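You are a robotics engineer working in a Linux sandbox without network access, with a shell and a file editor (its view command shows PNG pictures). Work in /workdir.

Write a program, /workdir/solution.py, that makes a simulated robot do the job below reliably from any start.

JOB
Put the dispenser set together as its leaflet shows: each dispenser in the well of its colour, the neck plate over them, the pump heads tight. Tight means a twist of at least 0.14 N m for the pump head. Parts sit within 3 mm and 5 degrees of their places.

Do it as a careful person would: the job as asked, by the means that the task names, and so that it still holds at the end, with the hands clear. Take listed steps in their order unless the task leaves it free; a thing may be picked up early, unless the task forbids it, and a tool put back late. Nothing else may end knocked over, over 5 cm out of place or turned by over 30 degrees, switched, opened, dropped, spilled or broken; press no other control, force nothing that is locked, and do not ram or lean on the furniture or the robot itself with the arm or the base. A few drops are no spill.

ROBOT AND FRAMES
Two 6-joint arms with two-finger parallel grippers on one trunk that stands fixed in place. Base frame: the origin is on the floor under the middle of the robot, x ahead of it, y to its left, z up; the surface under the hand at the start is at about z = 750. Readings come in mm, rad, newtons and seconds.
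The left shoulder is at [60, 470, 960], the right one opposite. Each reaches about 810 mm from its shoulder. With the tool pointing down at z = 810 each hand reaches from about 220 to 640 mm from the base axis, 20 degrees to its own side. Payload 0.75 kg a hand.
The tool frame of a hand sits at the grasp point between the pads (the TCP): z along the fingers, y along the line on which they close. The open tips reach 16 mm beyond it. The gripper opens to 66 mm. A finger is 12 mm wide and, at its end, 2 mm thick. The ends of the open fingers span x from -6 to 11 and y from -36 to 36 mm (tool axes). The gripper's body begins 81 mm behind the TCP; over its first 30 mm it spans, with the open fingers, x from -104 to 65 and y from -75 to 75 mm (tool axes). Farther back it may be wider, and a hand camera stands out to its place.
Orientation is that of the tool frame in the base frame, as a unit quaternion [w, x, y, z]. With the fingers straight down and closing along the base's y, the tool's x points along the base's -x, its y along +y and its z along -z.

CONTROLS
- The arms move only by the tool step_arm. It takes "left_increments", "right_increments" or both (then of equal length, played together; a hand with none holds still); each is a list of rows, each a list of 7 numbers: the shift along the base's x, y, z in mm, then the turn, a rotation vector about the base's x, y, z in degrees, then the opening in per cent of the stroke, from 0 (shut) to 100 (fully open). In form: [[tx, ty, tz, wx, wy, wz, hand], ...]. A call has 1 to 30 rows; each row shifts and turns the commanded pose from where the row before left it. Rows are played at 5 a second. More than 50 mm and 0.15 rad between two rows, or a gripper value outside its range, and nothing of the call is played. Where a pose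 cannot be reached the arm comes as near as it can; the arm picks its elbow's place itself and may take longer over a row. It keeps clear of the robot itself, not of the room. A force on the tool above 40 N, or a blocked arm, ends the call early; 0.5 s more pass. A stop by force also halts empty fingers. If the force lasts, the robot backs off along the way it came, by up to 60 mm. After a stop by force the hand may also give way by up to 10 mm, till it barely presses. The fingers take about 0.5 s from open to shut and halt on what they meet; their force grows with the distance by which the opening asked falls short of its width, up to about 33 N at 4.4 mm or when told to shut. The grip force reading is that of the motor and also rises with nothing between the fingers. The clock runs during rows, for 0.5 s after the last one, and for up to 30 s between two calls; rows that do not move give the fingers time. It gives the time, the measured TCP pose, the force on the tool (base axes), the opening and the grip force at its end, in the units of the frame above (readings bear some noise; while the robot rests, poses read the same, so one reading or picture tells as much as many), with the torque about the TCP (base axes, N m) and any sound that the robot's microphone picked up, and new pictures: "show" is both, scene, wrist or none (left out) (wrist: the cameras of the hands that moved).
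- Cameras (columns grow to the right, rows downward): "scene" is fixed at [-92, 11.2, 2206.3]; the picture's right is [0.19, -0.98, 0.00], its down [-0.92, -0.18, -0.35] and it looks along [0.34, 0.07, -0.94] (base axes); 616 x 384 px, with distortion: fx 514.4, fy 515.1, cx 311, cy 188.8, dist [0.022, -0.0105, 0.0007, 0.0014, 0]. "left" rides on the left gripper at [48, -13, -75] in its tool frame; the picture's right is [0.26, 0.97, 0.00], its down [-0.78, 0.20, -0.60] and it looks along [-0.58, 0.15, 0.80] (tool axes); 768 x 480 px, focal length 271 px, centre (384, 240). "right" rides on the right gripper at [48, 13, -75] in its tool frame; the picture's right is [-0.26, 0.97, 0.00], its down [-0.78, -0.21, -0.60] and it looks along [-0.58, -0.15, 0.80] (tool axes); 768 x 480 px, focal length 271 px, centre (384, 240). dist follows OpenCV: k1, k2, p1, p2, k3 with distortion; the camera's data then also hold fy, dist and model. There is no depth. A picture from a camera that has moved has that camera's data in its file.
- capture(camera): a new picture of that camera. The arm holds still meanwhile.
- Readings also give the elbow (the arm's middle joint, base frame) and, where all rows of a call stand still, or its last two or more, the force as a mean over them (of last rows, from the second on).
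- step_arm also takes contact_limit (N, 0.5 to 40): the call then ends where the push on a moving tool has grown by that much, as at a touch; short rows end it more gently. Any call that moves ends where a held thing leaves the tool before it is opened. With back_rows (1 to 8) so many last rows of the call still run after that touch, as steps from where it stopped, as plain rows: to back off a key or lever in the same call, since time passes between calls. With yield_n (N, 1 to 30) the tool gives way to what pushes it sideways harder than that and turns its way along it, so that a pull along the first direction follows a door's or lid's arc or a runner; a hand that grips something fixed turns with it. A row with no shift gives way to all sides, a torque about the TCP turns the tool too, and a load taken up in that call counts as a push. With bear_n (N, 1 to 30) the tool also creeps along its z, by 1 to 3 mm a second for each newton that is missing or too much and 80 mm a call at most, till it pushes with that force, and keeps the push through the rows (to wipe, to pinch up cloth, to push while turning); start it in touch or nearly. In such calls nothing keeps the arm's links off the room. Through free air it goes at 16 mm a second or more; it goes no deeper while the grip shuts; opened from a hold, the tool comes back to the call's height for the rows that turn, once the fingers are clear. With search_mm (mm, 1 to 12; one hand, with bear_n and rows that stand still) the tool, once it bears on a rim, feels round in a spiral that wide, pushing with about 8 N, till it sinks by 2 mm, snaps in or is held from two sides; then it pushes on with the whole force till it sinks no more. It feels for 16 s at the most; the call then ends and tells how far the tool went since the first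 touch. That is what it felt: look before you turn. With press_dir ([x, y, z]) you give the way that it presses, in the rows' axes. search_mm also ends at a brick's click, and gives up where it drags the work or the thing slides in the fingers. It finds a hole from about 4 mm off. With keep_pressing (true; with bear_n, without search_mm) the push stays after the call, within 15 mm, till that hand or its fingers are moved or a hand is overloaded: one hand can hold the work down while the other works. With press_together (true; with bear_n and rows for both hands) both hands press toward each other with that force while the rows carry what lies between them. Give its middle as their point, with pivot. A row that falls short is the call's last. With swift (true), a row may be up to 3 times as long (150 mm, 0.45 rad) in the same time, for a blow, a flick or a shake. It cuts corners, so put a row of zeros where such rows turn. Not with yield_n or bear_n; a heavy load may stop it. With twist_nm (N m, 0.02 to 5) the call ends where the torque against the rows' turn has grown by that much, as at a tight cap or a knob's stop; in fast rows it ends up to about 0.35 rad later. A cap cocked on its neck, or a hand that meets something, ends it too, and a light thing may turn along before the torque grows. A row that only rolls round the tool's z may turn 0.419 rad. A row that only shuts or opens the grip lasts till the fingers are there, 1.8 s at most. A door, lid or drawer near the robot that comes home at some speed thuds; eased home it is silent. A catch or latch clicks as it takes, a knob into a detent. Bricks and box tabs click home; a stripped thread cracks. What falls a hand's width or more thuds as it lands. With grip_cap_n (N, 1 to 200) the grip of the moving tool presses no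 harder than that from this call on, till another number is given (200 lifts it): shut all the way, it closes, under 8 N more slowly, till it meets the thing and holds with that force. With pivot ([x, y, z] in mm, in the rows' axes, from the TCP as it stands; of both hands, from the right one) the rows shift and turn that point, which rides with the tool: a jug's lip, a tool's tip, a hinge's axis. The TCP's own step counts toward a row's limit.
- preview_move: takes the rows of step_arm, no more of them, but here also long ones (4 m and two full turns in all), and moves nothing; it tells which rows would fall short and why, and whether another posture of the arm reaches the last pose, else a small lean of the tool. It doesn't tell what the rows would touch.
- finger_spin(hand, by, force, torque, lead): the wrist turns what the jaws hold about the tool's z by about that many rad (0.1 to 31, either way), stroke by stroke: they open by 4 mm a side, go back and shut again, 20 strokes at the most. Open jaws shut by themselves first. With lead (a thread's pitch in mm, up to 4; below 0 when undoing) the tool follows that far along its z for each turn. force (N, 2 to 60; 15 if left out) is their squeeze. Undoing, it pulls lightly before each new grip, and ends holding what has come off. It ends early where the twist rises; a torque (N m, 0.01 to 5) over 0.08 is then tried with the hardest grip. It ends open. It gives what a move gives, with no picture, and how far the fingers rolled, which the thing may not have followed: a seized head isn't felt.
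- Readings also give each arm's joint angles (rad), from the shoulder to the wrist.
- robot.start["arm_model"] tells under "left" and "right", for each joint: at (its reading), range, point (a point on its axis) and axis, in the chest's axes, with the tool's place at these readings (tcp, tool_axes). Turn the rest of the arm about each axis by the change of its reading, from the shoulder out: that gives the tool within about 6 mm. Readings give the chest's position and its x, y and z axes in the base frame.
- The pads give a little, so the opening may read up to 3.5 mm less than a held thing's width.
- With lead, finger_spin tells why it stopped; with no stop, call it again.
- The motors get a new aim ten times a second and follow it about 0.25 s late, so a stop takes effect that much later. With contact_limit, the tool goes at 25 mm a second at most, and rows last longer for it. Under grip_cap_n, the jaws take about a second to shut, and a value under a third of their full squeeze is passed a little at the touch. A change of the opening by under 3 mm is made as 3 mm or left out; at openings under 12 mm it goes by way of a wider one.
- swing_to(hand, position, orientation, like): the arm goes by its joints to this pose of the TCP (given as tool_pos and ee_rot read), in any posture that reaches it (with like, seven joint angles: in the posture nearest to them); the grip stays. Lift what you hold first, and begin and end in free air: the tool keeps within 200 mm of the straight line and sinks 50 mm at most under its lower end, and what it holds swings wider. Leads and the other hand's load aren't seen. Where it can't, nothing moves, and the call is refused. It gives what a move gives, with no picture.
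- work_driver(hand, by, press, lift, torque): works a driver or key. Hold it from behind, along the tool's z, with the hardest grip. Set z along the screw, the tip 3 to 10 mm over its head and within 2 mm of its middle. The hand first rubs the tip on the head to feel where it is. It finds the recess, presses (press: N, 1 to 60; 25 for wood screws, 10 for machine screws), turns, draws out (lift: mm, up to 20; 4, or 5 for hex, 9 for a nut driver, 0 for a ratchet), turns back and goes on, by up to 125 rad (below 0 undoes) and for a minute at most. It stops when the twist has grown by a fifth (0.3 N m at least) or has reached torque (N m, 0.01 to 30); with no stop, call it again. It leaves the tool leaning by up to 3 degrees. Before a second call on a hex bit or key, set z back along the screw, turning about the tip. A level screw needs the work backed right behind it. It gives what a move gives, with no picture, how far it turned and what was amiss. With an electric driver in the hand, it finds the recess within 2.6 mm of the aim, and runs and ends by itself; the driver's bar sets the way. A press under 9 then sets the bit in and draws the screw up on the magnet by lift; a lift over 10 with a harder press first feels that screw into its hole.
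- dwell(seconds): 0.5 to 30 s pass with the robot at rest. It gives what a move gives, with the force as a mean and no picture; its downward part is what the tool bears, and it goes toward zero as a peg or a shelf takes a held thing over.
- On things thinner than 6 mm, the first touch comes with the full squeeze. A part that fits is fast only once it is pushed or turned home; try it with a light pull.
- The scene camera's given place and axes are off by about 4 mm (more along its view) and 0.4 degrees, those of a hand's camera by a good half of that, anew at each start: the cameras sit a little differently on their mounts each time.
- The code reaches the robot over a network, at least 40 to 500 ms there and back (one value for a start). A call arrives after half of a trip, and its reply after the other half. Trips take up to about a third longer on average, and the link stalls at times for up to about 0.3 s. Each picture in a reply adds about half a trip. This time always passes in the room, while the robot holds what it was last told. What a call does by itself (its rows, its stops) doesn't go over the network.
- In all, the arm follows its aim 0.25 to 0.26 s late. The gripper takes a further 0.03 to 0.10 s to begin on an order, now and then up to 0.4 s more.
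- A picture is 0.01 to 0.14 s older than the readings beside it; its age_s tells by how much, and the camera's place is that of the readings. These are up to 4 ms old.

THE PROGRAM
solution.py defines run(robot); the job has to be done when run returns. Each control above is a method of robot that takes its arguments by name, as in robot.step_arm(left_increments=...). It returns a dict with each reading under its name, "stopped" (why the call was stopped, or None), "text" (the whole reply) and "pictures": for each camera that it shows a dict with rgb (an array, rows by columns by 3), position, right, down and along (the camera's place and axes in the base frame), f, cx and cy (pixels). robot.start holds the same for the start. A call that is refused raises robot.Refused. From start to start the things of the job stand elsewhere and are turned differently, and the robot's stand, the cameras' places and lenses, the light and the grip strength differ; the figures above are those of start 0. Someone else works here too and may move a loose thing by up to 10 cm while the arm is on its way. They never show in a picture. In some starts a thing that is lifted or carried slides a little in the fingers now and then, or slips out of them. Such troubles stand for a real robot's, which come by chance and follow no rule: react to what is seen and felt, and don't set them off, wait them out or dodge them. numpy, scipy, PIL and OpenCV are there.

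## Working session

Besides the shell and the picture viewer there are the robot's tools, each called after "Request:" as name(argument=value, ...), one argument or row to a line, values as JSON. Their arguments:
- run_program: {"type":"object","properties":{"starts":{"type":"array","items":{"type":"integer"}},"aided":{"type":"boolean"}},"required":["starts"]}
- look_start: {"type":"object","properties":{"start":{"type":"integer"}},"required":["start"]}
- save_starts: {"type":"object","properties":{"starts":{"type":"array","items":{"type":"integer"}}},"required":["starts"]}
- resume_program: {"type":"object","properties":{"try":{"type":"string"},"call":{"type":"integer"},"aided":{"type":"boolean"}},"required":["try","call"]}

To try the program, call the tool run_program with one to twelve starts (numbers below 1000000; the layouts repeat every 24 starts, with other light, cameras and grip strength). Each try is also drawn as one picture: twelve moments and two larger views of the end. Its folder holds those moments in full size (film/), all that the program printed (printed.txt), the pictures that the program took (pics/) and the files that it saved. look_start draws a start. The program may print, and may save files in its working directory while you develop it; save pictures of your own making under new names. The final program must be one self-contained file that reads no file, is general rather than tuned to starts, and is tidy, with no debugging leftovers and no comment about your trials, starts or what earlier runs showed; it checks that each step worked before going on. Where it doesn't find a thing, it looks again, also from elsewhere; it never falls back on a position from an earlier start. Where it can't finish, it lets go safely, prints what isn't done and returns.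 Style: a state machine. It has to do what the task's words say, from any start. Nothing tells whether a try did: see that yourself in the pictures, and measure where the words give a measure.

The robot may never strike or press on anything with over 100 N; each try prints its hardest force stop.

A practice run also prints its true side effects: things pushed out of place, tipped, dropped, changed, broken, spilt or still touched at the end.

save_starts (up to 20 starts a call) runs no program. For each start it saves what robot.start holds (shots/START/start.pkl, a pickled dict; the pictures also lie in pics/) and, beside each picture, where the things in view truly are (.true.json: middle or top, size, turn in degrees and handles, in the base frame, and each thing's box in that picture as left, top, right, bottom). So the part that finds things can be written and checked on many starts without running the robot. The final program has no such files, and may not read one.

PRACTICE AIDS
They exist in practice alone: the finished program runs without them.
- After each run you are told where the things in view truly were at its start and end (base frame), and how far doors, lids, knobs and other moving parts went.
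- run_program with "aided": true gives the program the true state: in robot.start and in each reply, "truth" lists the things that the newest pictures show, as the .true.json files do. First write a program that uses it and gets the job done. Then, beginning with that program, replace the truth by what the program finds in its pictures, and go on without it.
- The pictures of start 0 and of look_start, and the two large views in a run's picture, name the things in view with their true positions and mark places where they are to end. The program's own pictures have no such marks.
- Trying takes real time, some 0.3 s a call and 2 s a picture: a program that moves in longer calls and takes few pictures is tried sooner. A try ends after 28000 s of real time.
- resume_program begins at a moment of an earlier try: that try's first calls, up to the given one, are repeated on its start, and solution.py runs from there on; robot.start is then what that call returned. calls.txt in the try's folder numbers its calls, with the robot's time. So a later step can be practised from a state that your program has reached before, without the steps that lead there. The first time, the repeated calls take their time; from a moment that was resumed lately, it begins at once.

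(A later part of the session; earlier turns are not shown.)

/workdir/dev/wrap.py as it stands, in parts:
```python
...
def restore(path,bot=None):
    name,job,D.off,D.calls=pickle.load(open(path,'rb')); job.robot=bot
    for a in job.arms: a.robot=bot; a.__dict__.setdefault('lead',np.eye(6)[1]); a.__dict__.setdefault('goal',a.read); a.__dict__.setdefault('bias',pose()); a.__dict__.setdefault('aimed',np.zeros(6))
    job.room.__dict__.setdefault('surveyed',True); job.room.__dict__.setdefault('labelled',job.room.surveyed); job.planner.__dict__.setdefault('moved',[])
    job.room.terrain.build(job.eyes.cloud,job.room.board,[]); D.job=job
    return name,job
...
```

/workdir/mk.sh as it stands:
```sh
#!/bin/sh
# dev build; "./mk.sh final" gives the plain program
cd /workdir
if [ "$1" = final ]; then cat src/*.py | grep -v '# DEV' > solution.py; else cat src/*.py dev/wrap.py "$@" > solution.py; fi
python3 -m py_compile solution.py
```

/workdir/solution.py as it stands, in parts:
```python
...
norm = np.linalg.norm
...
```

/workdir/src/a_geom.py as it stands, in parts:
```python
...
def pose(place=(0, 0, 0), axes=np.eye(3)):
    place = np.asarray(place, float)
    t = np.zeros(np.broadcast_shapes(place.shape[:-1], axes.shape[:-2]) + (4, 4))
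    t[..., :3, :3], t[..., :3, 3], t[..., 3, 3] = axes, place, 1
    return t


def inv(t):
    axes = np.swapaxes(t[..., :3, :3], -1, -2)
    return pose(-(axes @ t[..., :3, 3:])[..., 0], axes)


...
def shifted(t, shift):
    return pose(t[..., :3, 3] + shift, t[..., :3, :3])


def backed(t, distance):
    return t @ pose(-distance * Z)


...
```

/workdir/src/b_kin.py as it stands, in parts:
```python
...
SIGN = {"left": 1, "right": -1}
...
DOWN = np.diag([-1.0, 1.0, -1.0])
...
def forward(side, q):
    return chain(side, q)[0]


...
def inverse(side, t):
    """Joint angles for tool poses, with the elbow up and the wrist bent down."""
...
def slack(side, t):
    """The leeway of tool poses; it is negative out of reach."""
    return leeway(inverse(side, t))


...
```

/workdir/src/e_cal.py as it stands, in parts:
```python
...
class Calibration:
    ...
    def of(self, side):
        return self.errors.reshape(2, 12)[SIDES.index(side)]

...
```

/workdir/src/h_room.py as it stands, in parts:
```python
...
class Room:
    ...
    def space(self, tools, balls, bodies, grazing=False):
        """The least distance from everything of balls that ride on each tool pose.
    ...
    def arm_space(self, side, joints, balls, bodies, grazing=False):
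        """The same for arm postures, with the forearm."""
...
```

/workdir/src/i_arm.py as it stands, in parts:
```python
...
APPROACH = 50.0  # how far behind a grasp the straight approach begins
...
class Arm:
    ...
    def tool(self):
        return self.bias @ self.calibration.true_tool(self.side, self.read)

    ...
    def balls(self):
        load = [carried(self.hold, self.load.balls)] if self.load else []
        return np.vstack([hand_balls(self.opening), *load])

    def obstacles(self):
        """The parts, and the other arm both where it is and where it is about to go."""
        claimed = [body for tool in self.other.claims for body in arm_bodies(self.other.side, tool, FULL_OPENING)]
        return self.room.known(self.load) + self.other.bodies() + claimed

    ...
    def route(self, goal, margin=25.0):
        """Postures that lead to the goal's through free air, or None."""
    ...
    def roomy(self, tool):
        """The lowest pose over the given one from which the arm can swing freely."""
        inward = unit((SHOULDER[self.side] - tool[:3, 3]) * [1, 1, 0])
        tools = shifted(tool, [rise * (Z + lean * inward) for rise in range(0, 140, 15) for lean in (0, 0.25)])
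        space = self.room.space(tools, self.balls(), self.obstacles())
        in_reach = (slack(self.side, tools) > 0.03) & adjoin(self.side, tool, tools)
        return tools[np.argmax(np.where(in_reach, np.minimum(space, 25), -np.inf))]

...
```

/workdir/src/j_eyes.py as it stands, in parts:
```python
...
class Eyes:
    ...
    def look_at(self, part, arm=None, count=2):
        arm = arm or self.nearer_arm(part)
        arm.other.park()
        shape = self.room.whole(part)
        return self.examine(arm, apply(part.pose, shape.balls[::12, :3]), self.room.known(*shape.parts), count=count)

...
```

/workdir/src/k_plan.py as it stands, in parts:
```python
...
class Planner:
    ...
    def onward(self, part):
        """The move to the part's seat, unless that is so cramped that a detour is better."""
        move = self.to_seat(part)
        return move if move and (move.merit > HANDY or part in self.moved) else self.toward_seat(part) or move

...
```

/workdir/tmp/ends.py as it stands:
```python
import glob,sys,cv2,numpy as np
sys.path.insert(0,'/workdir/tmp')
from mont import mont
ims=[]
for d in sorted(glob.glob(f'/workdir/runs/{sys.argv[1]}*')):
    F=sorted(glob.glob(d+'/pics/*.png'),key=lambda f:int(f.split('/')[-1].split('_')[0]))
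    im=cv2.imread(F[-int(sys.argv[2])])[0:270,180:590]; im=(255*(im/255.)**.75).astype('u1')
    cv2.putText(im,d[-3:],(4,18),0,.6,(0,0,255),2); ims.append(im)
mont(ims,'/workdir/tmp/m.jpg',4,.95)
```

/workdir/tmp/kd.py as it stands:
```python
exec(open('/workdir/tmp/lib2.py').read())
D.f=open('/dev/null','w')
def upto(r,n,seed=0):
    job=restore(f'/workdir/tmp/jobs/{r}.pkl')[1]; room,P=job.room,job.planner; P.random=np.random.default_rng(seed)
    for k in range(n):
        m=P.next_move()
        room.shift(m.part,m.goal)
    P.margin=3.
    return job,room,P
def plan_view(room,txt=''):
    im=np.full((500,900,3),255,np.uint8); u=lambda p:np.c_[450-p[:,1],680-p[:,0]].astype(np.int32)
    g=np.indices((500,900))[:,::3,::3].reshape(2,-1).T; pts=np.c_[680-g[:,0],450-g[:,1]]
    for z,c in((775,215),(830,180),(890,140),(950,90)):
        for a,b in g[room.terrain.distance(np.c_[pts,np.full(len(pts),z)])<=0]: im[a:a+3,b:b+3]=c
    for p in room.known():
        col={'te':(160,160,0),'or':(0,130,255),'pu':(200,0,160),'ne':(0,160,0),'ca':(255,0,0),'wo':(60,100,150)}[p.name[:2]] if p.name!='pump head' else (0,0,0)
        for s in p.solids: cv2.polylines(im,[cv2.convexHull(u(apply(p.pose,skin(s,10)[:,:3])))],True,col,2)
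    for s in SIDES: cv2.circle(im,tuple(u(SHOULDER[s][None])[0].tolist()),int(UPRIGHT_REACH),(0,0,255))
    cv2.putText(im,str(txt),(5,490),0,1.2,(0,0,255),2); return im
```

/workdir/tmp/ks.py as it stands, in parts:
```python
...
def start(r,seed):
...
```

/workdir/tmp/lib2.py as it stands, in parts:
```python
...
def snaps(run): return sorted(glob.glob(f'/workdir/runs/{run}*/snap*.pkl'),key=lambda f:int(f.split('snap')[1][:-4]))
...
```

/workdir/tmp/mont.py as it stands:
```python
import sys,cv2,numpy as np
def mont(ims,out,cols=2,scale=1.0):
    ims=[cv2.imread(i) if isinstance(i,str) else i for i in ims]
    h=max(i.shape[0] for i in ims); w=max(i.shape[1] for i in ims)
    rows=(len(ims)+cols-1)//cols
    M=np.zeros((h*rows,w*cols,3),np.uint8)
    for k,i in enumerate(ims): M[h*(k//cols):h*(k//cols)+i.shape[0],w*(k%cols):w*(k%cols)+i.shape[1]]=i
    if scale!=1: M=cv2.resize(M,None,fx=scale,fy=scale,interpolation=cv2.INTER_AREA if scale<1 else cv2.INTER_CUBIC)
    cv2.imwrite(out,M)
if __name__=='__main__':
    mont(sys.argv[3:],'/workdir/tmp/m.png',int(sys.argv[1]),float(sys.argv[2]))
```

Request:
run_program(
  starts=[242,246,247,248,251,252,255,258,261,262],
)

```text
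start 242: the program ran to its end; ended at 1839 s after 1155 calls; force stops 0; side effects: none; picture: runs/039_start242/film.png
truly, at the start (base frame, mm): dispenser caddy middle [395.0, 105.0, 779.0], turned -103.0 degrees; shampoo dispenser middle [403.0, 243.0, 814.0], turned 35.0 degrees; shower gel dispenser middle [268.0, 244.0, 814.0], turned -91.0 degrees; body lotion dispenser middle [280.0, 357.0, 772.0], turned -20.0 degrees; neck plate middle [264.0, 85.0, 762.0], turned 75.0 degrees; pump head middle [276.0, -126.0, 771.0], turned -92.0 degrees; pump head middle [427.0, -52.0, 770.0], turned -3.0 degrees; pump head middle [347.0, -71.0, 770.0], turned -36.0 degrees; work board middle [347.0, 47.0, 785.0], turned -91.0 degrees; white box middle [612.0, -100.0, 825.0], turned -93.0 degrees; blue towel middle [337.0, -362.0, 771.0], its own corners [[343.0, -317.0, 753.0], [411.0, -429.0, 753.0], [342.0, -480.0, 758.0], [234.0, -277.0, 754.0]], 29% lying open; dispenser set leaflet middle [526.0, 559.0, 883.0], turned -90.0 degrees; yellow t-shirt middle [323.0, 624.0, 784.0], its own corners (two of the hem, then the upper outer ends) [[227.0, 592.0, 753.0], [319.0, 589.0, 751.0], [392.0, 552.0, 754.0], [289.0, 719.0, 751.0]], the middle of its top edge [418.0, 664.0, 761.0], 23% lying open
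truly, at the end (base frame, mm): dispenser caddy middle [394.0, 107.0, 779.0], turned -103.0 degrees; shampoo dispenser middle [408.0, 163.0, 822.0], turned 75.0 degrees; shower gel dispenser middle [394.0, 107.0, 822.0], turned 165.0 degrees; body lotion dispenser middle [381.0, 50.0, 822.0], turned -105.0 degrees; neck plate middle [394.0, 107.0, 858.0], turned 77.0 degrees; pump head middle [411.0, 161.0, 857.0], turned 56.0 degrees; pump head middle [384.0, 54.0, 857.0], turned 135.0 degrees; pump head middle [398.0, 104.0, 857.0], turned 46.0 degrees; blue towel middle [337.0, -362.0, 771.0], its own corners [[343.0, -317.0, 753.0], [411.0, -429.0, 753.0], [342.0, -480.0, 758.0], [234.0, -277.0, 754.0]], 29% lying open; yellow t-shirt middle [323.0, 624.0, 784.0], its own corners (two of the hem, then the upper outer ends) [[227.0, 592.0, 753.0], [319.0, 589.0, 751.0], [392.0, 552.0, 754.0], [289.0, 719.0, 751.0]], the middle of its top edge [418.0, 664.0, 761.0], 23% lying open; dispenser set leaflet middle [526.0, 559.0, 883.0], turned -90.0 degrees
A pump head is tight, with a twist of 0.19 N m.
PICK: the hand did not get to the pump head
A pump head is tight, with a twist of 0.20 N m.
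A pump head is tight, with a twist of 0.19 N m.
The dispenser set is put together.

start 246: the program ran to its end; ended at 1991 s after 1144 calls; force stops 0; side effects: none; picture: runs/039_start246/film.png
truly, at the start (base frame, mm): dispenser caddy middle [447.0, 50.0, 779.0], turned -90.0 degrees; shampoo dispenser middle [587.0, 147.0, 772.0], turned -43.0 degrees; shower gel dispenser middle [329.0, 205.0, 814.0], turned 71.0 degrees; body lotion dispenser middle [500.0, 277.0, 814.0], turned 84.0 degrees; neck plate middle [350.0, 39.0, 762.0], turned -90.0 degrees; pump head middle [273.0, -129.0, 770.0], turned 141.0 degrees; pump head middle [365.0, 88.0, 770.0], turned 89.0 degrees; pump head middle [439.0, -91.0, 770.0], turned 65.0 degrees; work board middle [402.0, 50.0, 785.0], turned -90.0 degrees; blue towel middle [387.0, -362.0, 771.0], its own corners [[393.0, -317.0, 753.0], [461.0, -429.0, 753.0], [392.0, -480.0, 758.0], [284.0, -277.0, 754.0]], 29% lying open; white box middle [662.0, -100.0, 825.0], turned -93.0 degrees
truly, at the end (base frame, mm): dispenser caddy middle [389.0, 99.0, 779.0], turned -84.0 degrees; shampoo dispenser middle [383.0, 157.0, 822.0], turned 94.0 degrees; shower gel dispenser middle [388.0, 99.0, 822.0], turned -84.0 degrees; body lotion dispenser middle [395.0, 41.0, 822.0], turned 4.0 degrees; neck plate middle [389.0, 98.0, 858.0], turned -84.0 degrees; pump head middle [394.0, 46.0, 857.0], turned -176.0 degrees; pump head middle [388.0, 103.0, 857.0], turned -179.0 degrees; pump head middle [386.0, 153.0, 857.0], turned 33.0 degrees; blue towel middle [387.0, -362.0, 771.0], its own corners [[393.0, -317.0, 753.0], [461.0, -429.0, 753.0], [392.0, -480.0, 758.0], [284.0, -277.0, 754.0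]], 29% lying open; yellow t-shirt middle [373.0, 624.0, 784.0], its own corners (two of the hem, then the upper outer ends) [[277.0, 592.0, 753.0], [369.0, 589.0, 751.0], [442.0, 552.0, 754.0], [339.0, 719.0, 751.0]], the middle of its top edge [468.0, 664.0, 761.0], 23% lying open; dispenser set leaflet middle [584.0, 539.0, 883.0], turned -88.0 degrees
A pump head is tight, with a twist of 0.29 N m.
A pump head is tight, with a twist of 0.24 N m.
A pump head is tight, with a twist of 0.25 N m.
The dispenser set is put together.

start 247: the program ran to its end; ended at 2793 s after 1529 calls; force stops 0; side effects: none; picture: runs/039_start247/film.png
truly, at the start (base frame, mm): dispenser caddy middle [522.0, 115.0, 779.0], turned -74.0 degrees; shampoo dispenser middle [333.0, 142.0, 814.0], turned -136.0 degrees; shower gel dispenser middle [391.0, 368.0, 772.0], turned -54.0 degrees; body lotion dispenser middle [428.0, 176.0, 814.0], turned -82.0 degrees; neck plate middle [419.0, 48.0, 762.0], turned 89.0 degrees; pump head middle [473.0, -53.0, 770.0], turned 177.0 degrees; pump head middle [330.0, -155.0, 767.0], turned -90.0 degrees; pump head middle [457.0, -225.0, 761.0], turned -113.0 degrees; work board middle [452.0, 50.0, 785.0], turned -90.0 degrees; blue towel middle [437.0, -362.0, 771.0], its own corners [[443.0, -317.0, 753.0], [511.0, -429.0, 753.0], [442.0, -480.0, 758.0], [334.0, -277.0, 754.0]], 29% lying open; dispenser set leaflet middle [635.0, 535.0, 883.0], turned -90.0 degrees
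truly, at the end (base frame, mm): dispenser caddy middle [440.0, 138.0, 779.0], turned -78.0 degrees; shampoo dispenser middle [428.0, 194.0, 822.0], turned 11.0 degrees; shower gel dispenser middle [440.0, 138.0, 822.0], turned -79.0 degrees; body lotion dispenser middle [452.0, 81.0, 822.0], turned -79.0 degrees; neck plate middle [439.0, 138.0, 858.0], turned 102.0 degrees; pump head middle [440.0, 142.0, 857.0], turned -177.0 degrees; pump head middle [453.0, 85.0, 857.0], turned 171.0 degrees; pump head middle [430.0, 190.0, 857.0], turned 28.0 degrees; blue towel middle [437.0, -362.0, 771.0], its own corners [[443.0, -317.0, 753.0], [511.0, -429.0, 753.0], [442.0, -480.0, 758.0], [334.0, -277.0, 754.0]], 29% lying open; yellow t-shirt middle [423.0, 624.0, 784.0], its own corners (two of the hem, then the upper outer ends) [[327.0, 592.0, 753.0], [419.0, 589.0, 751.0], [492.0, 552.0, 754.0], [389.0, 719.0, 751.0]], the middle of its top edge [518.0, 664.0, 761.0], 23% lying open
PICK: the orange dispenser is not where it was
PICK: no free way for the arm
CARRY: no free way for the arm
PICK: no free way for the arm
PICK: no free way for the arm
PICK: no free way for the arm
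A pump head is tight, with a twist of 0.21 N m.
A pump head is tight, with a twist of 0.17 N m.
PICK: the pump head is not where it was
A pump head is tight, with a twist of 0.18 N m.
The dispenser set is put together.

start 248: the program ran to its end; ended at 2017 s after 1300 calls; force stops 0; side effects: none; picture: runs/039_start248/film.png
truly, at the start (base frame, mm): dispenser caddy middle [430.0, -44.0, 779.0], turned -91.0 degrees; shampoo dispenser middle [437.0, 89.0, 814.0], turned 93.0 degrees; shower gel dispenser middle [567.0, 59.0, 772.0], turned -44.0 degrees; body lotion dispenser middle [359.0, 151.0, 814.0], turned 148.0 degrees; neck plate middle [306.0, 1.0, 762.0], turned 100.0 degrees; pump head middle [330.0, -266.0, 814.0], turned 169.0 degrees; pump head middle [381.0, -201.0, 774.0], turned 61.0 degrees; pump head middle [369.0, -66.0, 770.0], turned -3.0 degrees; work board middle [385.0, -43.0, 785.0], turned -91.0 degrees; blue towel middle [387.0, -462.0, 771.0], its own corners [[393.0, -417.0, 753.0], [461.0, -529.0, 753.0], [392.0, -580.0, 758.0], [284.0, -377.0, 754.0]], 29% lying open; white box middle [662.0, -200.0, 825.0], turned -93.0 degrees; dispenser set leaflet middle [587.0, 456.0, 883.0], turned -92.0 degrees; yellow t-shirt middle [373.0, 524.0, 784.0], its own corners (two of the hem, then the upper outer ends) [[277.0, 492.0, 753.0], [369.0, 489.0, 751.0], [442.0, 452.0, 754.0], [339.0, 619.0, 751.0]], the middle of its top edge [468.0, 564.0, 761.0], 23% lying open
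truly, at the end (base frame, mm): dispenser caddy middle [379.0, -22.0, 779.0], turned -103.0 degrees; shampoo dispenser middle [392.0, 35.0, 822.0], turned 166.0 degrees; shower gel dispenser middle [379.0, -21.0, 822.0], turned -103.0 degrees; body lotion dispenser middle [366.0, -78.0, 822.0], turned 76.0 degrees; neck plate middle [380.0, -22.0, 858.0], turned 78.0 degrees; pump head middle [380.0, -17.0, 857.0], turned 170.0 degrees; pump head middle [394.0, 31.0, 857.0], turned 31.0 degrees; pump head middle [369.0, -75.0, 857.0], turned 148.0 degrees; yellow t-shirt middle [373.0, 524.0, 784.0], its own corners (two of the hem, then the upper outer ends) [[277.0, 492.0, 753.0], [369.0, 489.0, 751.0], [442.0, 452.0, 754.0], [339.0, 619.0, 751.0]], the middle of its top edge [468.0, 564.0, 761.0], 23% lying open; blue towel middle [387.0, -462.0, 771.0], its own corners [[393.0, -417.0, 753.0], [461.0, -529.0, 753.0], [392.0, -580.0, 758.0], [284.0, -377.0, 754.0]], 29% lying open; dispenser set leaflet middle [587.0, 456.0, 883.0], turned -92.0 degrees
A pump head is tight, with a twist of 0.22 N m.
A pump head is tight, with a twist of 0.24 N m.
A pump head is tight, with a twist of 0.19 N m.
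The dispenser set is put together.

start 251: the program ran to its end; ended at 1958 s after 1226 calls; force stops 0; side effects: none; picture: runs/039_start251/film.png
truly, at the start (base frame, mm): dispenser caddy middle [397.0, 0.0, 779.0], turned -90.0 degrees; shampoo dispenser middle [537.0, 54.0, 772.0], turned -6.0 degrees; shower gel dispenser middle [456.0, 214.0, 814.0], turned 43.0 degrees; body lotion dispenser middle [341.0, 215.0, 814.0], turned 28.0 degrees; neck plate middle [249.0, -7.0, 762.0], turned 89.0 degrees; pump head middle [286.0, -272.0, 763.0], turned -109.0 degrees; pump head middle [290.0, 60.0, 770.0], turned 86.0 degrees; pump head middle [341.0, -145.0, 770.0], turned 118.0 degrees; work board middle [352.0, 0.0, 785.0], turned -90.0 degrees; dispenser set leaflet middle [525.0, 511.0, 883.0], turned -90.0 degrees; yellow t-shirt middle [323.0, 574.0, 784.0], its own corners (two of the hem, then the upper outer ends) [[227.0, 542.0, 753.0], [319.0, 539.0, 751.0], [392.0, 502.0, 754.0], [289.0, 669.0, 751.0]], the middle of its top edge [418.0, 614.0, 761.0], 23% lying open; white box middle [612.0, -150.0, 825.0], turned -93.0 degrees
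truly, at the end (base frame, mm): dispenser caddy middle [385.0, 15.0, 779.0], turned -90.0 degrees; shampoo dispenser middle [385.0, 73.0, 822.0], turned 89.0 degrees; shower gel dispenser middle [385.0, 15.0, 822.0], turned -90.0 degrees; body lotion dispenser middle [385.0, -43.0, 822.0], turned -91.0 degrees; neck plate middle [386.0, 15.0, 858.0], turned 91.0 degrees; pump head middle [388.0, -40.0, 857.0], turned 139.0 degrees; pump head middle [388.0, 18.0, 857.0], turned 138.0 degrees; pump head middle [386.0, 77.0, 857.0], turned 163.0 degrees; blue towel middle [337.0, -412.0, 771.0], its own corners [[343.0, -367.0, 753.0], [411.0, -479.0, 753.0], [342.0, -530.0, 758.0], [234.0, -327.0, 754.0]], 29% lying open; yellow t-shirt middle [323.0, 574.0, 784.0], its own corners (two of the hem, then the upper outer ends) [[227.0, 542.0, 753.0], [319.0, 539.0, 751.0], [392.0, 502.0, 754.0], [289.0, 669.0, 751.0]], the middle of its top edge [418.0, 614.0, 761.0], 23% lying open; dispenser set leaflet middle [525.0, 511.0, 883.0], turned -90.0 degrees
A pump head is tight, with a twist of 0.26 N m.
A pump head is tight, with a twist of 0.27 N m.
A pump head is tight, with a twist of 0.32 N m.
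The dispenser set is put together.

start 252: the program ran to its end; ended at 1710 s after 1151 calls; force stops 0; side effects: none; picture: runs/039_start252/film.png
truly, at the start (base frame, mm): dispenser caddy middle [447.0, 0.0, 779.0], turned -90.0 degrees; shampoo dispenser middle [377.0, 190.0, 814.0], turned -119.0 degrees; shower gel dispenser middle [286.0, 132.0, 814.0], turned 36.0 degrees; body lotion dispenser middle [510.0, 134.0, 814.0], turned 20.0 degrees; neck plate middle [339.0, -51.0, 762.0], turned -65.0 degrees; pump head middle [282.0, -234.0, 776.0], turned 172.0 degrees; pump head middle [372.0, -75.0, 777.0], turned 50.0 degrees; pump head middle [423.0, -168.0, 775.0], turned -159.0 degrees; work board middle [402.0, 0.0, 785.0], turned -90.0 degrees; blue towel middle [387.0, -412.0, 771.0], its own corners [[393.0, -367.0, 753.0], [461.0, -479.0, 753.0], [392.0, -530.0, 758.0], [284.0, -327.0, 754.0]], 29% lying open; white box middle [662.0, -150.0, 825.0], turned -93.0 degrees
truly, at the end (base frame, mm): dispenser caddy middle [385.0, 30.0, 779.0], turned -137.0 degrees; shampoo dispenser middle [427.0, 69.0, 822.0], turned -139.0 degrees; shower gel dispenser middle [384.0, 29.0, 822.0], turned -137.0 degrees; body lotion dispenser middle [342.0, -10.0, 822.0], turned -139.0 degrees; neck plate middle [384.0, 30.0, 858.0], turned 42.0 degrees; pump head middle [431.0, 67.0, 857.0], turned 68.0 degrees; pump head middle [388.0, 27.0, 857.0], turned 56.0 degrees; pump head middle [337.0, -10.0, 857.0], turned -79.0 degrees; blue towel middle [387.0, -412.0, 771.0], its own corners [[393.0, -367.0, 753.0], [461.0, -479.0, 753.0], [392.0, -530.0, 758.0], [284.0, -327.0, 754.0]], 29% lying open; yellow t-shirt middle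 [373.0, 574.0, 784.0], its own corners (two of the hem, then the upper outer ends) [[277.0, 542.0, 753.0], [369.0, 539.0, 751.0], [442.0, 502.0, 754.0], [339.0, 669.0, 751.0]], the middle of its top edge [468.0, 614.0, 761.0], 23% lying open; dispenser set leaflet middle [585.0, 485.0, 883.0], turned -90.0 degrees
A pump head is tight, with a twist of 0.24 N m.
A pump head is tight, with a twist of 0.26 N m.
A pump head is tight, with a twist of 0.23 N m.
The dispenser set is put together.

start 255: the program ran to its end; ended at 2194 s after 1162 calls; force stops 0; side effects: none; picture: runs/039_start255/film.png
truly, at the start (base frame, mm): dispenser caddy middle [424.0, 37.0, 779.0], turned 86.0 degrees; shampoo dispenser middle [242.0, 178.0, 814.0], turned 151.0 degrees; shower gel dispenser middle [293.0, 271.0, 814.0], turned -12.0 degrees; body lotion dispenser middle [477.0, 303.0, 812.0], turned -45.0 degrees; neck plate middle [272.0, 23.0, 762.0], turned 100.0 degrees; pump head middle [299.0, -87.0, 770.0], turned -106.0 degrees; pump head middle [284.0, 97.0, 779.0], turned -2.0 degrees; pump head middle [294.0, 21.0, 777.0], turned 16.0 degrees; work board middle [335.0, 82.0, 785.0], turned -91.0 degrees; dispenser set leaflet middle [531.0, 584.0, 883.0], turned -88.0 degrees; white box middle [612.0, -50.0, 825.0], turned -93.0 degrees; blue towel middle [337.0, -312.0, 771.0], its own corners [[343.0, -267.0, 753.0], [411.0, -379.0, 753.0], [342.0, -430.0, 758.0], [234.0, -227.0, 754.0]], 29% lying open; yellow t-shirt middle [323.0, 674.0, 784.0], its own corners (two of the hem, then the upper outer ends) [[227.0, 642.0, 753.0], [319.0, 639.0, 751.0], [392.0, 602.0, 754.0], [289.0, 769.0, 751.0]], the middle of its top edge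 [418.0, 714.0, 761.0], 23% lying open; thick USB cable middle [720.0, 166.0, 759.0]
truly, at the end (base frame, mm): dispenser caddy middle [367.0, 50.0, 779.0], turned 77.0 degrees; shampoo dispenser middle [354.0, -7.0, 822.0], turned -15.0 degrees; shower gel dispenser middle [367.0, 49.0, 822.0], turned 167.0 degrees; body lotion dispenser middle [381.0, 106.0, 822.0], turned 166.0 degrees; neck plate middle [368.0, 50.0, 858.0], turned -103.0 degrees; pump head middle [384.0, 103.0, 857.0], turned 46.0 degrees; pump head middle [371.0, 51.0, 857.0], turned 116.0 degrees; pump head middle [355.0, -2.0, 857.0], turned 164.0 degrees; blue towel middle [337.0, -312.0, 771.0], its own corners [[343.0, -267.0, 753.0], [411.0, -379.0, 753.0], [342.0, -430.0, 758.0], [234.0, -227.0, 754.0]], 29% lying open; dispenser set leaflet middle [531.0, 584.0, 883.0], turned -88.0 degrees; yellow t-shirt middle [323.0, 674.0, 784.0], its own corners (two of the hem, then the upper outer ends) [[227.0, 642.0, 753.0], [319.0, 639.0, 751.0], [392.0, 602.0, 754.0], [289.0, 769.0, 751.0]], the middle of its top edge [418.0, 714.0, 761.0], 23% lying open
A pump head is tight, with a twist of 0.22 N m.
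A pump head is tight, with a twist of 0.23 N m.
A pump head is tight, with a twist of 0.27 N m.
The dispenser set is put together.

start 258: the program ran to its end; ended at 1842 s after 1102 calls; force stops 0; side effects: none; picture: runs/039_start258/film.png
truly, at the start (base frame, mm): dispenser caddy middle [397.0, 0.0, 779.0], turned -90.0 degrees; shampoo dispenser middle [314.0, 128.0, 814.0], turned 97.0 degrees; shower gel dispenser middle [254.0, 230.0, 814.0], turned -154.0 degrees; body lotion dispenser middle [393.0, 225.0, 814.0], turned -123.0 degrees; neck plate middle [280.0, -30.0, 762.0], turned -93.0 degrees; pump head middle [319.0, 39.0, 774.0], turned 169.0 degrees; pump head middle [236.0, -169.0, 770.0], turned 138.0 degrees; pump head middle [235.0, -110.0, 765.0], turned -113.0 degrees; work board middle [352.0, 0.0, 785.0], turned -90.0 degrees; blue towel middle [337.0, -412.0, 771.0], its own corners [[343.0, -367.0, 753.0], [411.0, -479.0, 753.0], [342.0, -530.0, 758.0], [234.0, -327.0, 754.0]], 29% lying open; white box middle [612.0, -150.0, 825.0], turned -93.0 degrees
truly, at the end (base frame, mm): dispenser caddy middle [360.0, 8.0, 779.0], turned -97.0 degrees; shampoo dispenser middle [367.0, 66.0, 822.0], turned -8.0 degrees; shower gel dispenser middle [361.0, 8.0, 822.0], turned -7.0 degrees; body lotion dispenser middle [354.0, -50.0, 822.0], turned 82.0 degrees; neck plate middle [360.0, 7.0, 858.0], turned -98.0 degrees; pump head middle [356.0, -45.0, 857.0], turned 155.0 degrees; pump head middle [368.0, 70.0, 857.0], turned 170.0 degrees; pump head middle [364.0, 12.0, 857.0], turned 147.0 degrees; blue towel middle [337.0, -412.0, 771.0], its own corners [[343.0, -367.0, 753.0], [411.0, -479.0,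 753.0], [342.0, -530.0, 758.0], [234.0, -327.0, 754.0]], 29% lying open; yellow t-shirt middle [323.0, 574.0, 784.0], its own corners (two of the hem, then the upper outer ends) [[227.0, 542.0, 753.0], [319.0, 539.0, 751.0], [392.0, 502.0, 754.0], [289.0, 669.0, 751.0]], the middle of its top edge [418.0, 614.0, 761.0], 23% lying open; dispenser set leaflet middle [532.0, 485.0, 883.0], turned -90.0 degrees
A pump head is tight, with a twist of 0.22 N m.
A pump head is tight, with a twist of 0.27 N m.
A pump head is tight, with a twist of 0.24 N m.
The dispenser set is put together.

start 261: the program ran to its end; ended at 1929 s after 1226 calls; force stops 0; side effects: none; picture: runs/039_start261/film.png
truly, at the start (base frame, mm): dispenser caddy middle [486.0, -7.0, 779.0], turned 119.0 degrees; shampoo dispenser middle [445.0, 269.0, 772.0], turned 144.0 degrees; shower gel dispenser middle [374.0, 90.0, 814.0], turned 18.0 degrees; body lotion dispenser middle [549.0, 140.0, 814.0], turned -145.0 degrees; neck plate middle [345.0, -81.0, 762.0], turned -109.0 degrees; pump head middle [337.0, -327.0, 772.0], turned -120.0 degrees; pump head middle [420.0, -176.0, 770.0], turned -65.0 degrees; pump head middle [525.0, -191.0, 770.0], turned 63.0 degrees; work board middle [452.0, -50.0, 785.0], turned -90.0 degrees; blue towel middle [437.0, -462.0, 771.0], its own corners [[443.0, -417.0, 753.0], [511.0, -529.0, 753.0], [442.0, -580.0, 758.0], [331.0, -377.0, 753.0]], 28% lying open
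truly, at the end (base frame, mm): dispenser caddy middle [379.0, 22.0, 779.0], turned 97.0 degrees; shampoo dispenser middle [386.0, -36.0, 822.0], turned 6.0 degrees; shower gel dispenser middle [379.0, 22.0, 822.0], turned 97.0 degrees; body lotion dispenser middle [372.0, 80.0, 822.0], turned -175.0 degrees; neck plate middle [380.0, 21.0, 858.0], turned -83.0 degrees; pump head middle [374.0, 21.0, 857.0], turned -82.0 degrees; pump head middle [382.0, -35.0, 857.0], turned -98.0 degrees; pump head middle [372.0, 75.0, 857.0], turned -7.0 degrees; yellow t-shirt middle [423.0, 524.0, 784.0], its own corners (two of the hem, then the upper outer ends) [[327.0, 492.0, 753.0], [419.0, 489.0, 751.0], [492.0, 452.0, 754.0], [389.0, 619.0, 751.0]], the middle of its top edge [518.0, 564.0, 761.0], 23% lying open; blue towel middle [436.0, -461.0, 771.0], its own corners [[443.0, -417.0, 753.0], [511.0, -529.0, 753.0], [442.0, -580.0, 758.0], [328.0, -368.0, 754.0]], 29% lying open; dispenser set leaflet middle [635.0, 435.0, 883.0], turned -90.0 degrees
A pump head is tight, with a twist of 0.28 N m.
A pump head is tight, with a twist of 0.23 N m.
RELEASE: the pump head is not where it was
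A pump head is tight, with a twist of 0.24 N m.
The dispenser set is put together.

start 262: the program ran to its end; ended at 2005 s after 1214 calls; force stops 0; side effects: none; picture: runs/039_start262/film.png
truly, at the start (base frame, mm): dispenser caddy middle [397.0, 100.0, 779.0], turned -90.0 degrees; shampoo dispenser middle [345.0, 345.0, 814.0], turned 147.0 degrees; shower gel dispenser middle [537.0, 249.0, 772.0], turned 111.0 degrees; body lotion dispenser middle [309.0, 259.0, 814.0], turned 151.0 degrees; neck plate middle [248.0, 99.0, 762.0], turned -108.0 degrees; pump head middle [424.0, -173.0, 761.0], turned -104.0 degrees; pump head middle [252.0, 90.0, 782.0], turned -35.0 degrees; pump head middle [444.0, -52.0, 770.0], turned -105.0 degrees; work board middle [352.0, 100.0, 785.0], turned -90.0 degrees; dispenser set leaflet middle [534.0, 579.0, 883.0], turned -90.0 degrees; white box middle [612.0, -50.0, 825.0], turned -93.0 degrees; blue towel middle [337.0, -312.0, 771.0], its own corners [[343.0, -267.0, 753.0], [411.0, -379.0, 753.0], [342.0, -430.0, 758.0], [234.0, -227.0, 754.0]], 29% lying open; yellow t-shirt middle [323.0, 674.0, 784.0], its own corners (two of the hem, then the upper outer ends) [[227.0, 642.0, 753.0], [319.0, 639.0, 751.0], [392.0, 602.0, 754.0], [289.0, 769.0, 751.0]], the middle of its top edge [418.0, 714.0, 761.0], 23% lying open
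truly, at the end (base frame, mm): dispenser caddy middle [341.0, 107.0, 779.0], turned -100.0 degrees; shampoo dispenser middle [351.0, 164.0, 822.0], turned 169.0 degrees; shower gel dispenser middle [340.0, 106.0, 822.0], turned 80.0 degrees; body lotion dispenser middle [330.0, 50.0, 822.0], turned -12.0 degrees; neck plate middle [340.0, 107.0, 858.0], turned -100.0 degrees; pump head middle [353.0, 168.0, 857.0], turned 154.0 degrees; pump head middle [340.0, 111.0, 857.0], turned -178.0 degrees; pump head middle [329.0, 54.0, 857.0], turned -160.0 degrees; blue towel middle [337.0, -312.0, 771.0], its own corners [[343.0, -267.0, 753.0], [411.0, -379.0, 753.0], [342.0, -430.0, 758.0], [234.0, -227.0, 754.0]], 29% lying open; dispenser set leaflet middle [534.0, 579.0, 883.0], turned -90.0 degrees; yellow t-shirt middle [323.0, 674.0, 784.0], its own corners (two of the hem, then the upper outer ends) [[227.0, 642.0, 753.0], [319.0, 639.0, 751.0], [392.0, 602.0, 754.0], [289.0, 769.0, 751.0]], the middle of its top edge [418.0, 714.0, 761.0], 23% lying open
A pump head is tight, with a twist of 0.23 N m.
A pump head is tight, with a twist of 0.26 N m.
PICK: the pump head is not where it was
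A pump head is tight, with a twist of 0.32 N m.
The dispenser set is put together.
```

```bash
cd /workdir && python3 tmp/ends.py 039 3; cmp solution.py runs/039_start242/solution.py && echo same; python3 - <<'E'
import numpy as np
# caddy x,y,yaw; teal, orange, purple, plate (x,y,yaw)
R={242:[(394,107,-103),(408,163,75),(394,107,165),(381,50,-105),(394,107,77)],
246:[(389,99,-84),(383,157,94),(388,99,-84),(395,41,4),(389,98,-84)],
247:[(440,138,-78),(428,194,11),(440,138,-79),(452,81,-79),(439,138,102)],
248:[(379,-22,-103),(392,35,166),(379,-21,-103),(366,-78,76),(380,-22,78)],
251:[(385,15,-90),(385,73,89),(385,15,-90),(385,-43,-91),(386,15,91)],
252:[(385,30,-137),(427,69,-139),(384,29,-137),(342,-10,-139),(384,30,42)],
255:[(367,50,77),(354,-7,-15),(367,49,167),(381,106,166),(368,50,-103)],
258:[(360,8,-97),(367,66,-8),(361,8,-7),(354,-50,82),(360,7,-98)],
261:[(379,22,97),(386,-36,6),(379,22,97),(372,80,-175),(380,21,-83)],
262:[(341,107,-100),(351,164,169),(340,106,80),(330,50,-12),(340,107,-100)]}
for s,(c,*P) in R.items():
    u=np.array([np.cos(np.radians(c[2])),np.sin(np.radians(c[2]))])
    print(s,[round(float(np.linalg.norm(np.array(p[:2])-c[:2]-k*u)),1) for p,k in zip(P,(-58,0,58,0))],[(p[2]-c[2]+45)%90-45 for p in P])
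E
```

```text
same
242 [1.1, 0.0, 0.5, 0.0] [-2, -2, -2, 0]
246 [0.3, 1.0, 0.3, 1.0] [-2, 0, -2, 0]
247 [0.7, 0.0, 0.3, 1.0] [-1, -1, -1, 0]
248 [0.5, 1.0, 0.5, 1.0] [-1, 0, -1, 1]
251 [0.0, 0.0, 0.0, 1.0] [-1, 0, -1, 1]
252 [0.7, 1.4, 0.7, 1.0] [-2, 0, -2, -1]
255 [0.5, 1.0, 1.1, 1.0] [-2, 0, -1, 0]
258 [0.4, 1.0, 1.2, 1.0] [-1, 0, -1, -1]
261 [0.4, 0.0, 0.4, 1.4] [-1, 0, -2, 0]
262 [0.1, 1.4, 0.9, 1.0] [-1, 0, -2, 0]
```

View /workdir/tmp/m.jpg

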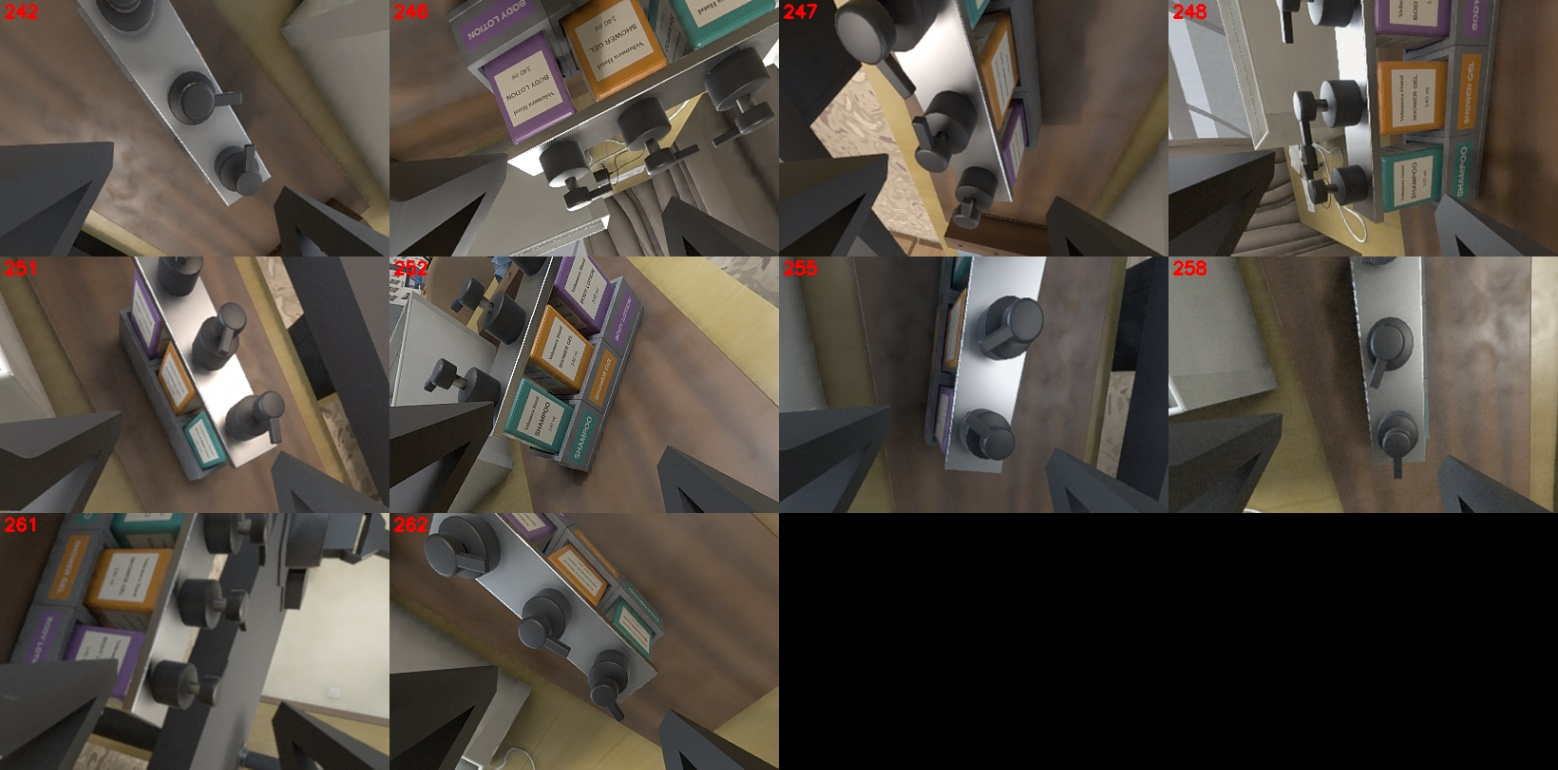

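View /workdir/runs/039_start247/film.png

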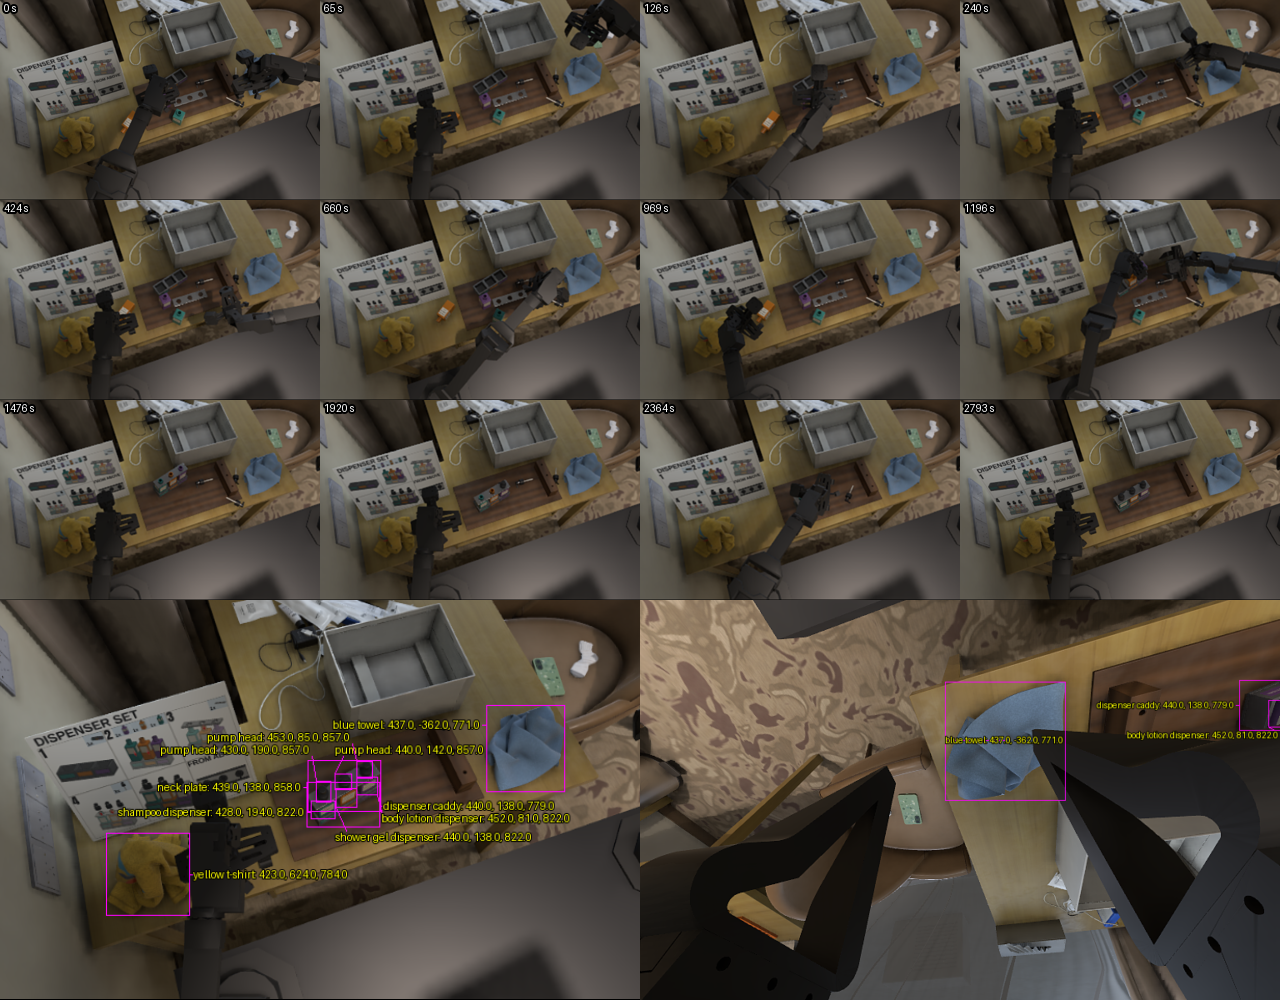

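```bash
cd /workdir && cat > tmp/nf.py <<'E'
import sys
sys.argv=sys.argv[:1]
exec(open('/workdir/tmp/ks.py').read().split("if __name__")[0])
for d in [(50,-20),(70,0),(80,30)]:
  for seed in range(4):
    job,room,P,R=start(7,seed); b=room.bottles[1]; b.pose=shifted(b.pose,np.r_[d,0])
    P.margin=3.; m=P.onward(b)
    if not m: print(d,seed,'no move'); continue
    a=m.arm; a.other.read=pose([270,400*SIGN[a.other.side],1080],DOWN); a.other.bias=pose(); a.bias=pose()
    a.read=pose([350,300*SIGN[a.side],1000],DOWN); a.opening=66
    t=backed(m.origin@inv(m.hold),APPROACH); up=a.roomy(t)
    q=inverse(a.side,up)
    print(d,seed,a.side,m.use.name,'rise',round((up-t)[2,3]),'space',room.space(np.array([t,up]),a.balls(),a.obstacles()),room.arm_space(a.side,q[None],a.balls(),a.obstacles()),'slack %.2f'%slack(a.side,up),[bool(a.route(q,mg)) for mg in (25,25,15,10)],q,flush=True)
E
python3 tmp/nf.py
```

```text
(50, -20) 0 left SEAT rise 15 space [17.9 26.8] [26.8] slack 0.43 [True, True, True, True] [ 0.2  0.3  2.4 -1.6  0.7 -0.6]
(50, -20) 1 left SEAT rise 15 space [16.6 25.6] [25.6] slack 0.39 [True, True, True, True] [ 0.1  0.3  2.4 -1.5  0.6 -0.7]
(50, -20) 2 left SEAT rise 15 space [20.3 27.1] [27.1] slack 0.32 [True, True, True, True] [ 0.2  0.4  2.5 -1.7  0.8  2.7]
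(50, -20) 3 left SEAT rise 15 space [17.4 25.1] [25.1] slack 0.30 [True, True, True, True] [ 0.2  0.4  2.5 -1.7  0.8  2.7]
(70, 0) 0 left SEAT rise 15 space [16.9 26.8] [26.8] slack 0.46 [True, True, True, True] [ 0.2  0.3  2.3 -1.5  0.7 -0.7]
(70, 0) 1 left SEAT rise 30 space [16.  31.1] [31.1] slack 0.37 [True, True, True, True] [ 0.3  0.4  2.4 -1.6  0.9  2.7]
(70, 0) 2 left SEAT rise 15 space [18.6 27.1] [27.1] slack 0.40 [True, True, True, True] [ 0.3  0.4  2.4 -1.6  0.9  2.7]
(70, 0) 3 left SEAT rise 15 space [17.7 25. ] [25.] slack 0.35 [True, True, True, True] [ 0.3  0.4  2.4 -1.6  0.9  2.7]
(80, 30) 0 left SEAT rise 45 space [ 5.5 25.1] [25.1] slack 0.52 [True, True, True, True] [ 0.4  0.3  2.3 -1.5  0.9  2.5]
(80, 30) 1 left CARRY rise 15 space [16.  28.4] [28.4] slack 0.37 [True, True, True, True] [ 0.   0.3  2.1 -0.6  0.6 -1.8]
(80, 30) 2 left CARRY rise 30 space [13.2 38. ] [38.] slack 0.38 [True, True, True, True] [ 0.1  0.3  2.2 -0.9  0.6  1.8]
(80, 30) 3 left SEAT rise 60 space [ 5.5 27.6] [27.6] slack 0.58 [True, True, True, True] [ 0.4  0.3  2.3 -1.4  0.9  2.4]
```

```bash
cd /workdir && cat > tmp/nf.py <<'E'
import sys
sys.argv=sys.argv[:1]
exec(open('/workdir/tmp/ks.py').read().split("if __name__")[0])
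for d in [(50,-20),(70,0),(60,-45)]:
  for seed in range(4):
    job,room,P,R=start(7,seed); b=room.bottles[1]; b.pose=shifted(b.pose,np.r_[d,0])
    P.margin=3.; m=P.onward(b)
    if not m: print(d,seed,'no move'); continue
    a=m.arm; a.other.read=pose([270,400*SIGN[a.other.side],1080],DOWN); a.other.bias=pose(); a.bias=pose()
    a.read=pose([350,300*SIGN[a.side],1000],DOWN); a.opening=66; a.random=R
    def follow(ps): a.read=forward(a.side,ps[-1]-a.calibration.of(a.side)[:6])
    a.follow=follow; a.look=lambda: types.SimpleNamespace(eye=(a.tool@a.mount)[:3,3]); a.other.park=lambda:None
    t=backed(m.origin@inv(m.hold),APPROACH); up=a.roomy(t); q=inverse(a.side,up); out=[]
    for k in range(6):
        job.eyes.look_at(b,a); out.append(''.join('+-'[not a.route(q,mg)] for mg in (25,15)))
    print(d,seed,m.use.name,out,flush=True)
E
python3 tmp/nf.py
```

```text
(50, -20) 0 SEAT ['++', '++', '++', '++', '++', '++']
(50, -20) 1 SEAT ['++', '++', '++', '++', '++', '++']
(50, -20) 2 SEAT ['++', '++', '++', '++', '++', '++']
(50, -20) 3 SEAT ['++', '++', '++', '++', '++', '++']
(70, 0) 0 SEAT ['++', '++', '++', '++', '++', '++']
(70, 0) 1 SEAT ['++', '++', '++', '++', '++', '++']
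(70, 0) 2 SEAT ['++', '++', '++', '++', '++', '++']
(70, 0) 3 SEAT ['++', '++', '++', '++', '++', '++']
(60, -45) 0 SEAT ['++', '++', '++', '++', '++', '++']
(60, -45) 1 SEAT ['++', '++', '++', '++', '++', '++']
(60, -45) 2 SEAT ['++', '++', '++', '++', '++', '++']
(60, -45) 3 SEAT ['++', '++', '++', '++', '++', '++']
```

```bash
cd /workdir && ./mk.sh; ls tmp/DUMP 2>&1
```

```text
ls: cannot access 'tmp/DUMP': No such file or directory
```

Request:
run_program(
  starts=[247],
  aided=true,
)

```text
start 247: the program ran to its end; ended at 1934 s after 1188 calls; force stops 0; side effects: none; picture: runs/040_start247/film.png
truly, at the start (base frame, mm): dispenser caddy middle [522.0, 115.0, 779.0], turned -74.0 degrees; shampoo dispenser middle [333.0, 142.0, 814.0], turned -136.0 degrees; shower gel dispenser middle [391.0, 368.0, 772.0], turned -54.0 degrees; body lotion dispenser middle [428.0, 176.0, 814.0], turned -82.0 degrees; neck plate middle [419.0, 48.0, 762.0], turned 89.0 degrees; pump head middle [473.0, -53.0, 770.0], turned 177.0 degrees; pump head middle [330.0, -155.0, 767.0], turned -90.0 degrees; pump head middle [457.0, -225.0, 761.0], turned -113.0 degrees; work board middle [452.0, 50.0, 785.0], turned -90.0 degrees; blue towel middle [437.0, -362.0, 771.0], its own corners [[443.0, -317.0, 753.0], [511.0, -429.0, 753.0], [442.0, -480.0, 758.0], [334.0, -277.0, 754.0]], 29% lying open; dispenser set leaflet middle [635.0, 535.0, 883.0], turned -90.0 degrees
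truly, at the end (base frame, mm): dispenser caddy middle [448.0, 144.0, 779.0], turned -74.0 degrees; shampoo dispenser middle [431.0, 200.0, 822.0], turned 105.0 degrees; shower gel dispenser middle [448.0, 144.0, 822.0], turned -75.0 degrees; body lotion dispenser middle [464.0, 89.0, 822.0], turned -73.0 degrees; neck plate middle [448.0, 145.0, 858.0], turned -74.0 degrees; pump head middle [450.0, 148.0, 857.0], turned 148.0 degrees; pump head middle [460.0, 91.0, 857.0], turned -107.0 degrees; pump head middle [435.0, 197.0, 857.0], turned 54.0 degrees; blue towel middle [437.0, -362.0, 771.0], its own corners [[443.0, -317.0, 753.0], [511.0, -429.0, 753.0], [442.0, -480.0, 758.0], [334.0, -277.0, 754.0]], 29% lying open; yellow t-shirt middle [423.0, 624.0, 784.0], its own corners (two of the hem, then the upper outer ends) [[327.0, 592.0, 753.0], [419.0, 589.0, 751.0], [492.0, 552.0, 754.0], [389.0, 719.0, 751.0]], the middle of its top edge [518.0, 664.0, 761.0], 23% lying open
```

```bash
cd /workdir && cp bak/final14.py solution.py && grep -n "PRINT\|plan .*orange\|^    orange" runs/040_start247/log.txt | cut -c1-190; cat > tmp/vs.py <<'E'
exec(open('/workdir/tmp/kd.py').read())
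S=snaps('040_start247')
ims=[plan_view(restore(f)[1].room,f[-8:-4]) for f in (S[0],S[12])]
mont(ims,'/workdir/tmp/m.jpg',2,.8)
E
python3 tmp/vs.py
```

```text
15:    orange dispenser [387.9 372.1 767.5] err[-2.9 -0.8  0.9] tilt 89.7/90 z772.0
22:  plan 3.0 left orange dispenser merit 33 w44/63 from [387.9 372.1 767.5] tilt 45 to [522.1 120.  816.6] tilt 44 at [ 0.4 -0.  23.3]
35:  replan 3.0 left orange dispenser merit 17 w44/63 from [387.9 372.1 767.5] tilt 43 to [522.1 120.  816.6] tilt 46 at [ 0.3  0.2 22.9]
176:PRINT PICK: no free way for the arm
199:    orange dispenser [522.6 120.1 817.1] err[-0.3  0.2  0.5] tilt 0.7/0 z822.0
383:PRINT A pump head is tight, with a twist of 0.19 N m.
625:PRINT A pump head is tight, with a twist of 0.17 N m.
661:PRINT RELEASE: the pump head is not where it was
693:    orange dispenser [447.  148.6 817.2] err[-0.8 -0.3  0.6] tilt 0.7/0 z822.0
858:PRINT A pump head is tight, with a twist of 0.26 N m.
889:PRINT The dispenser set is put together.
```

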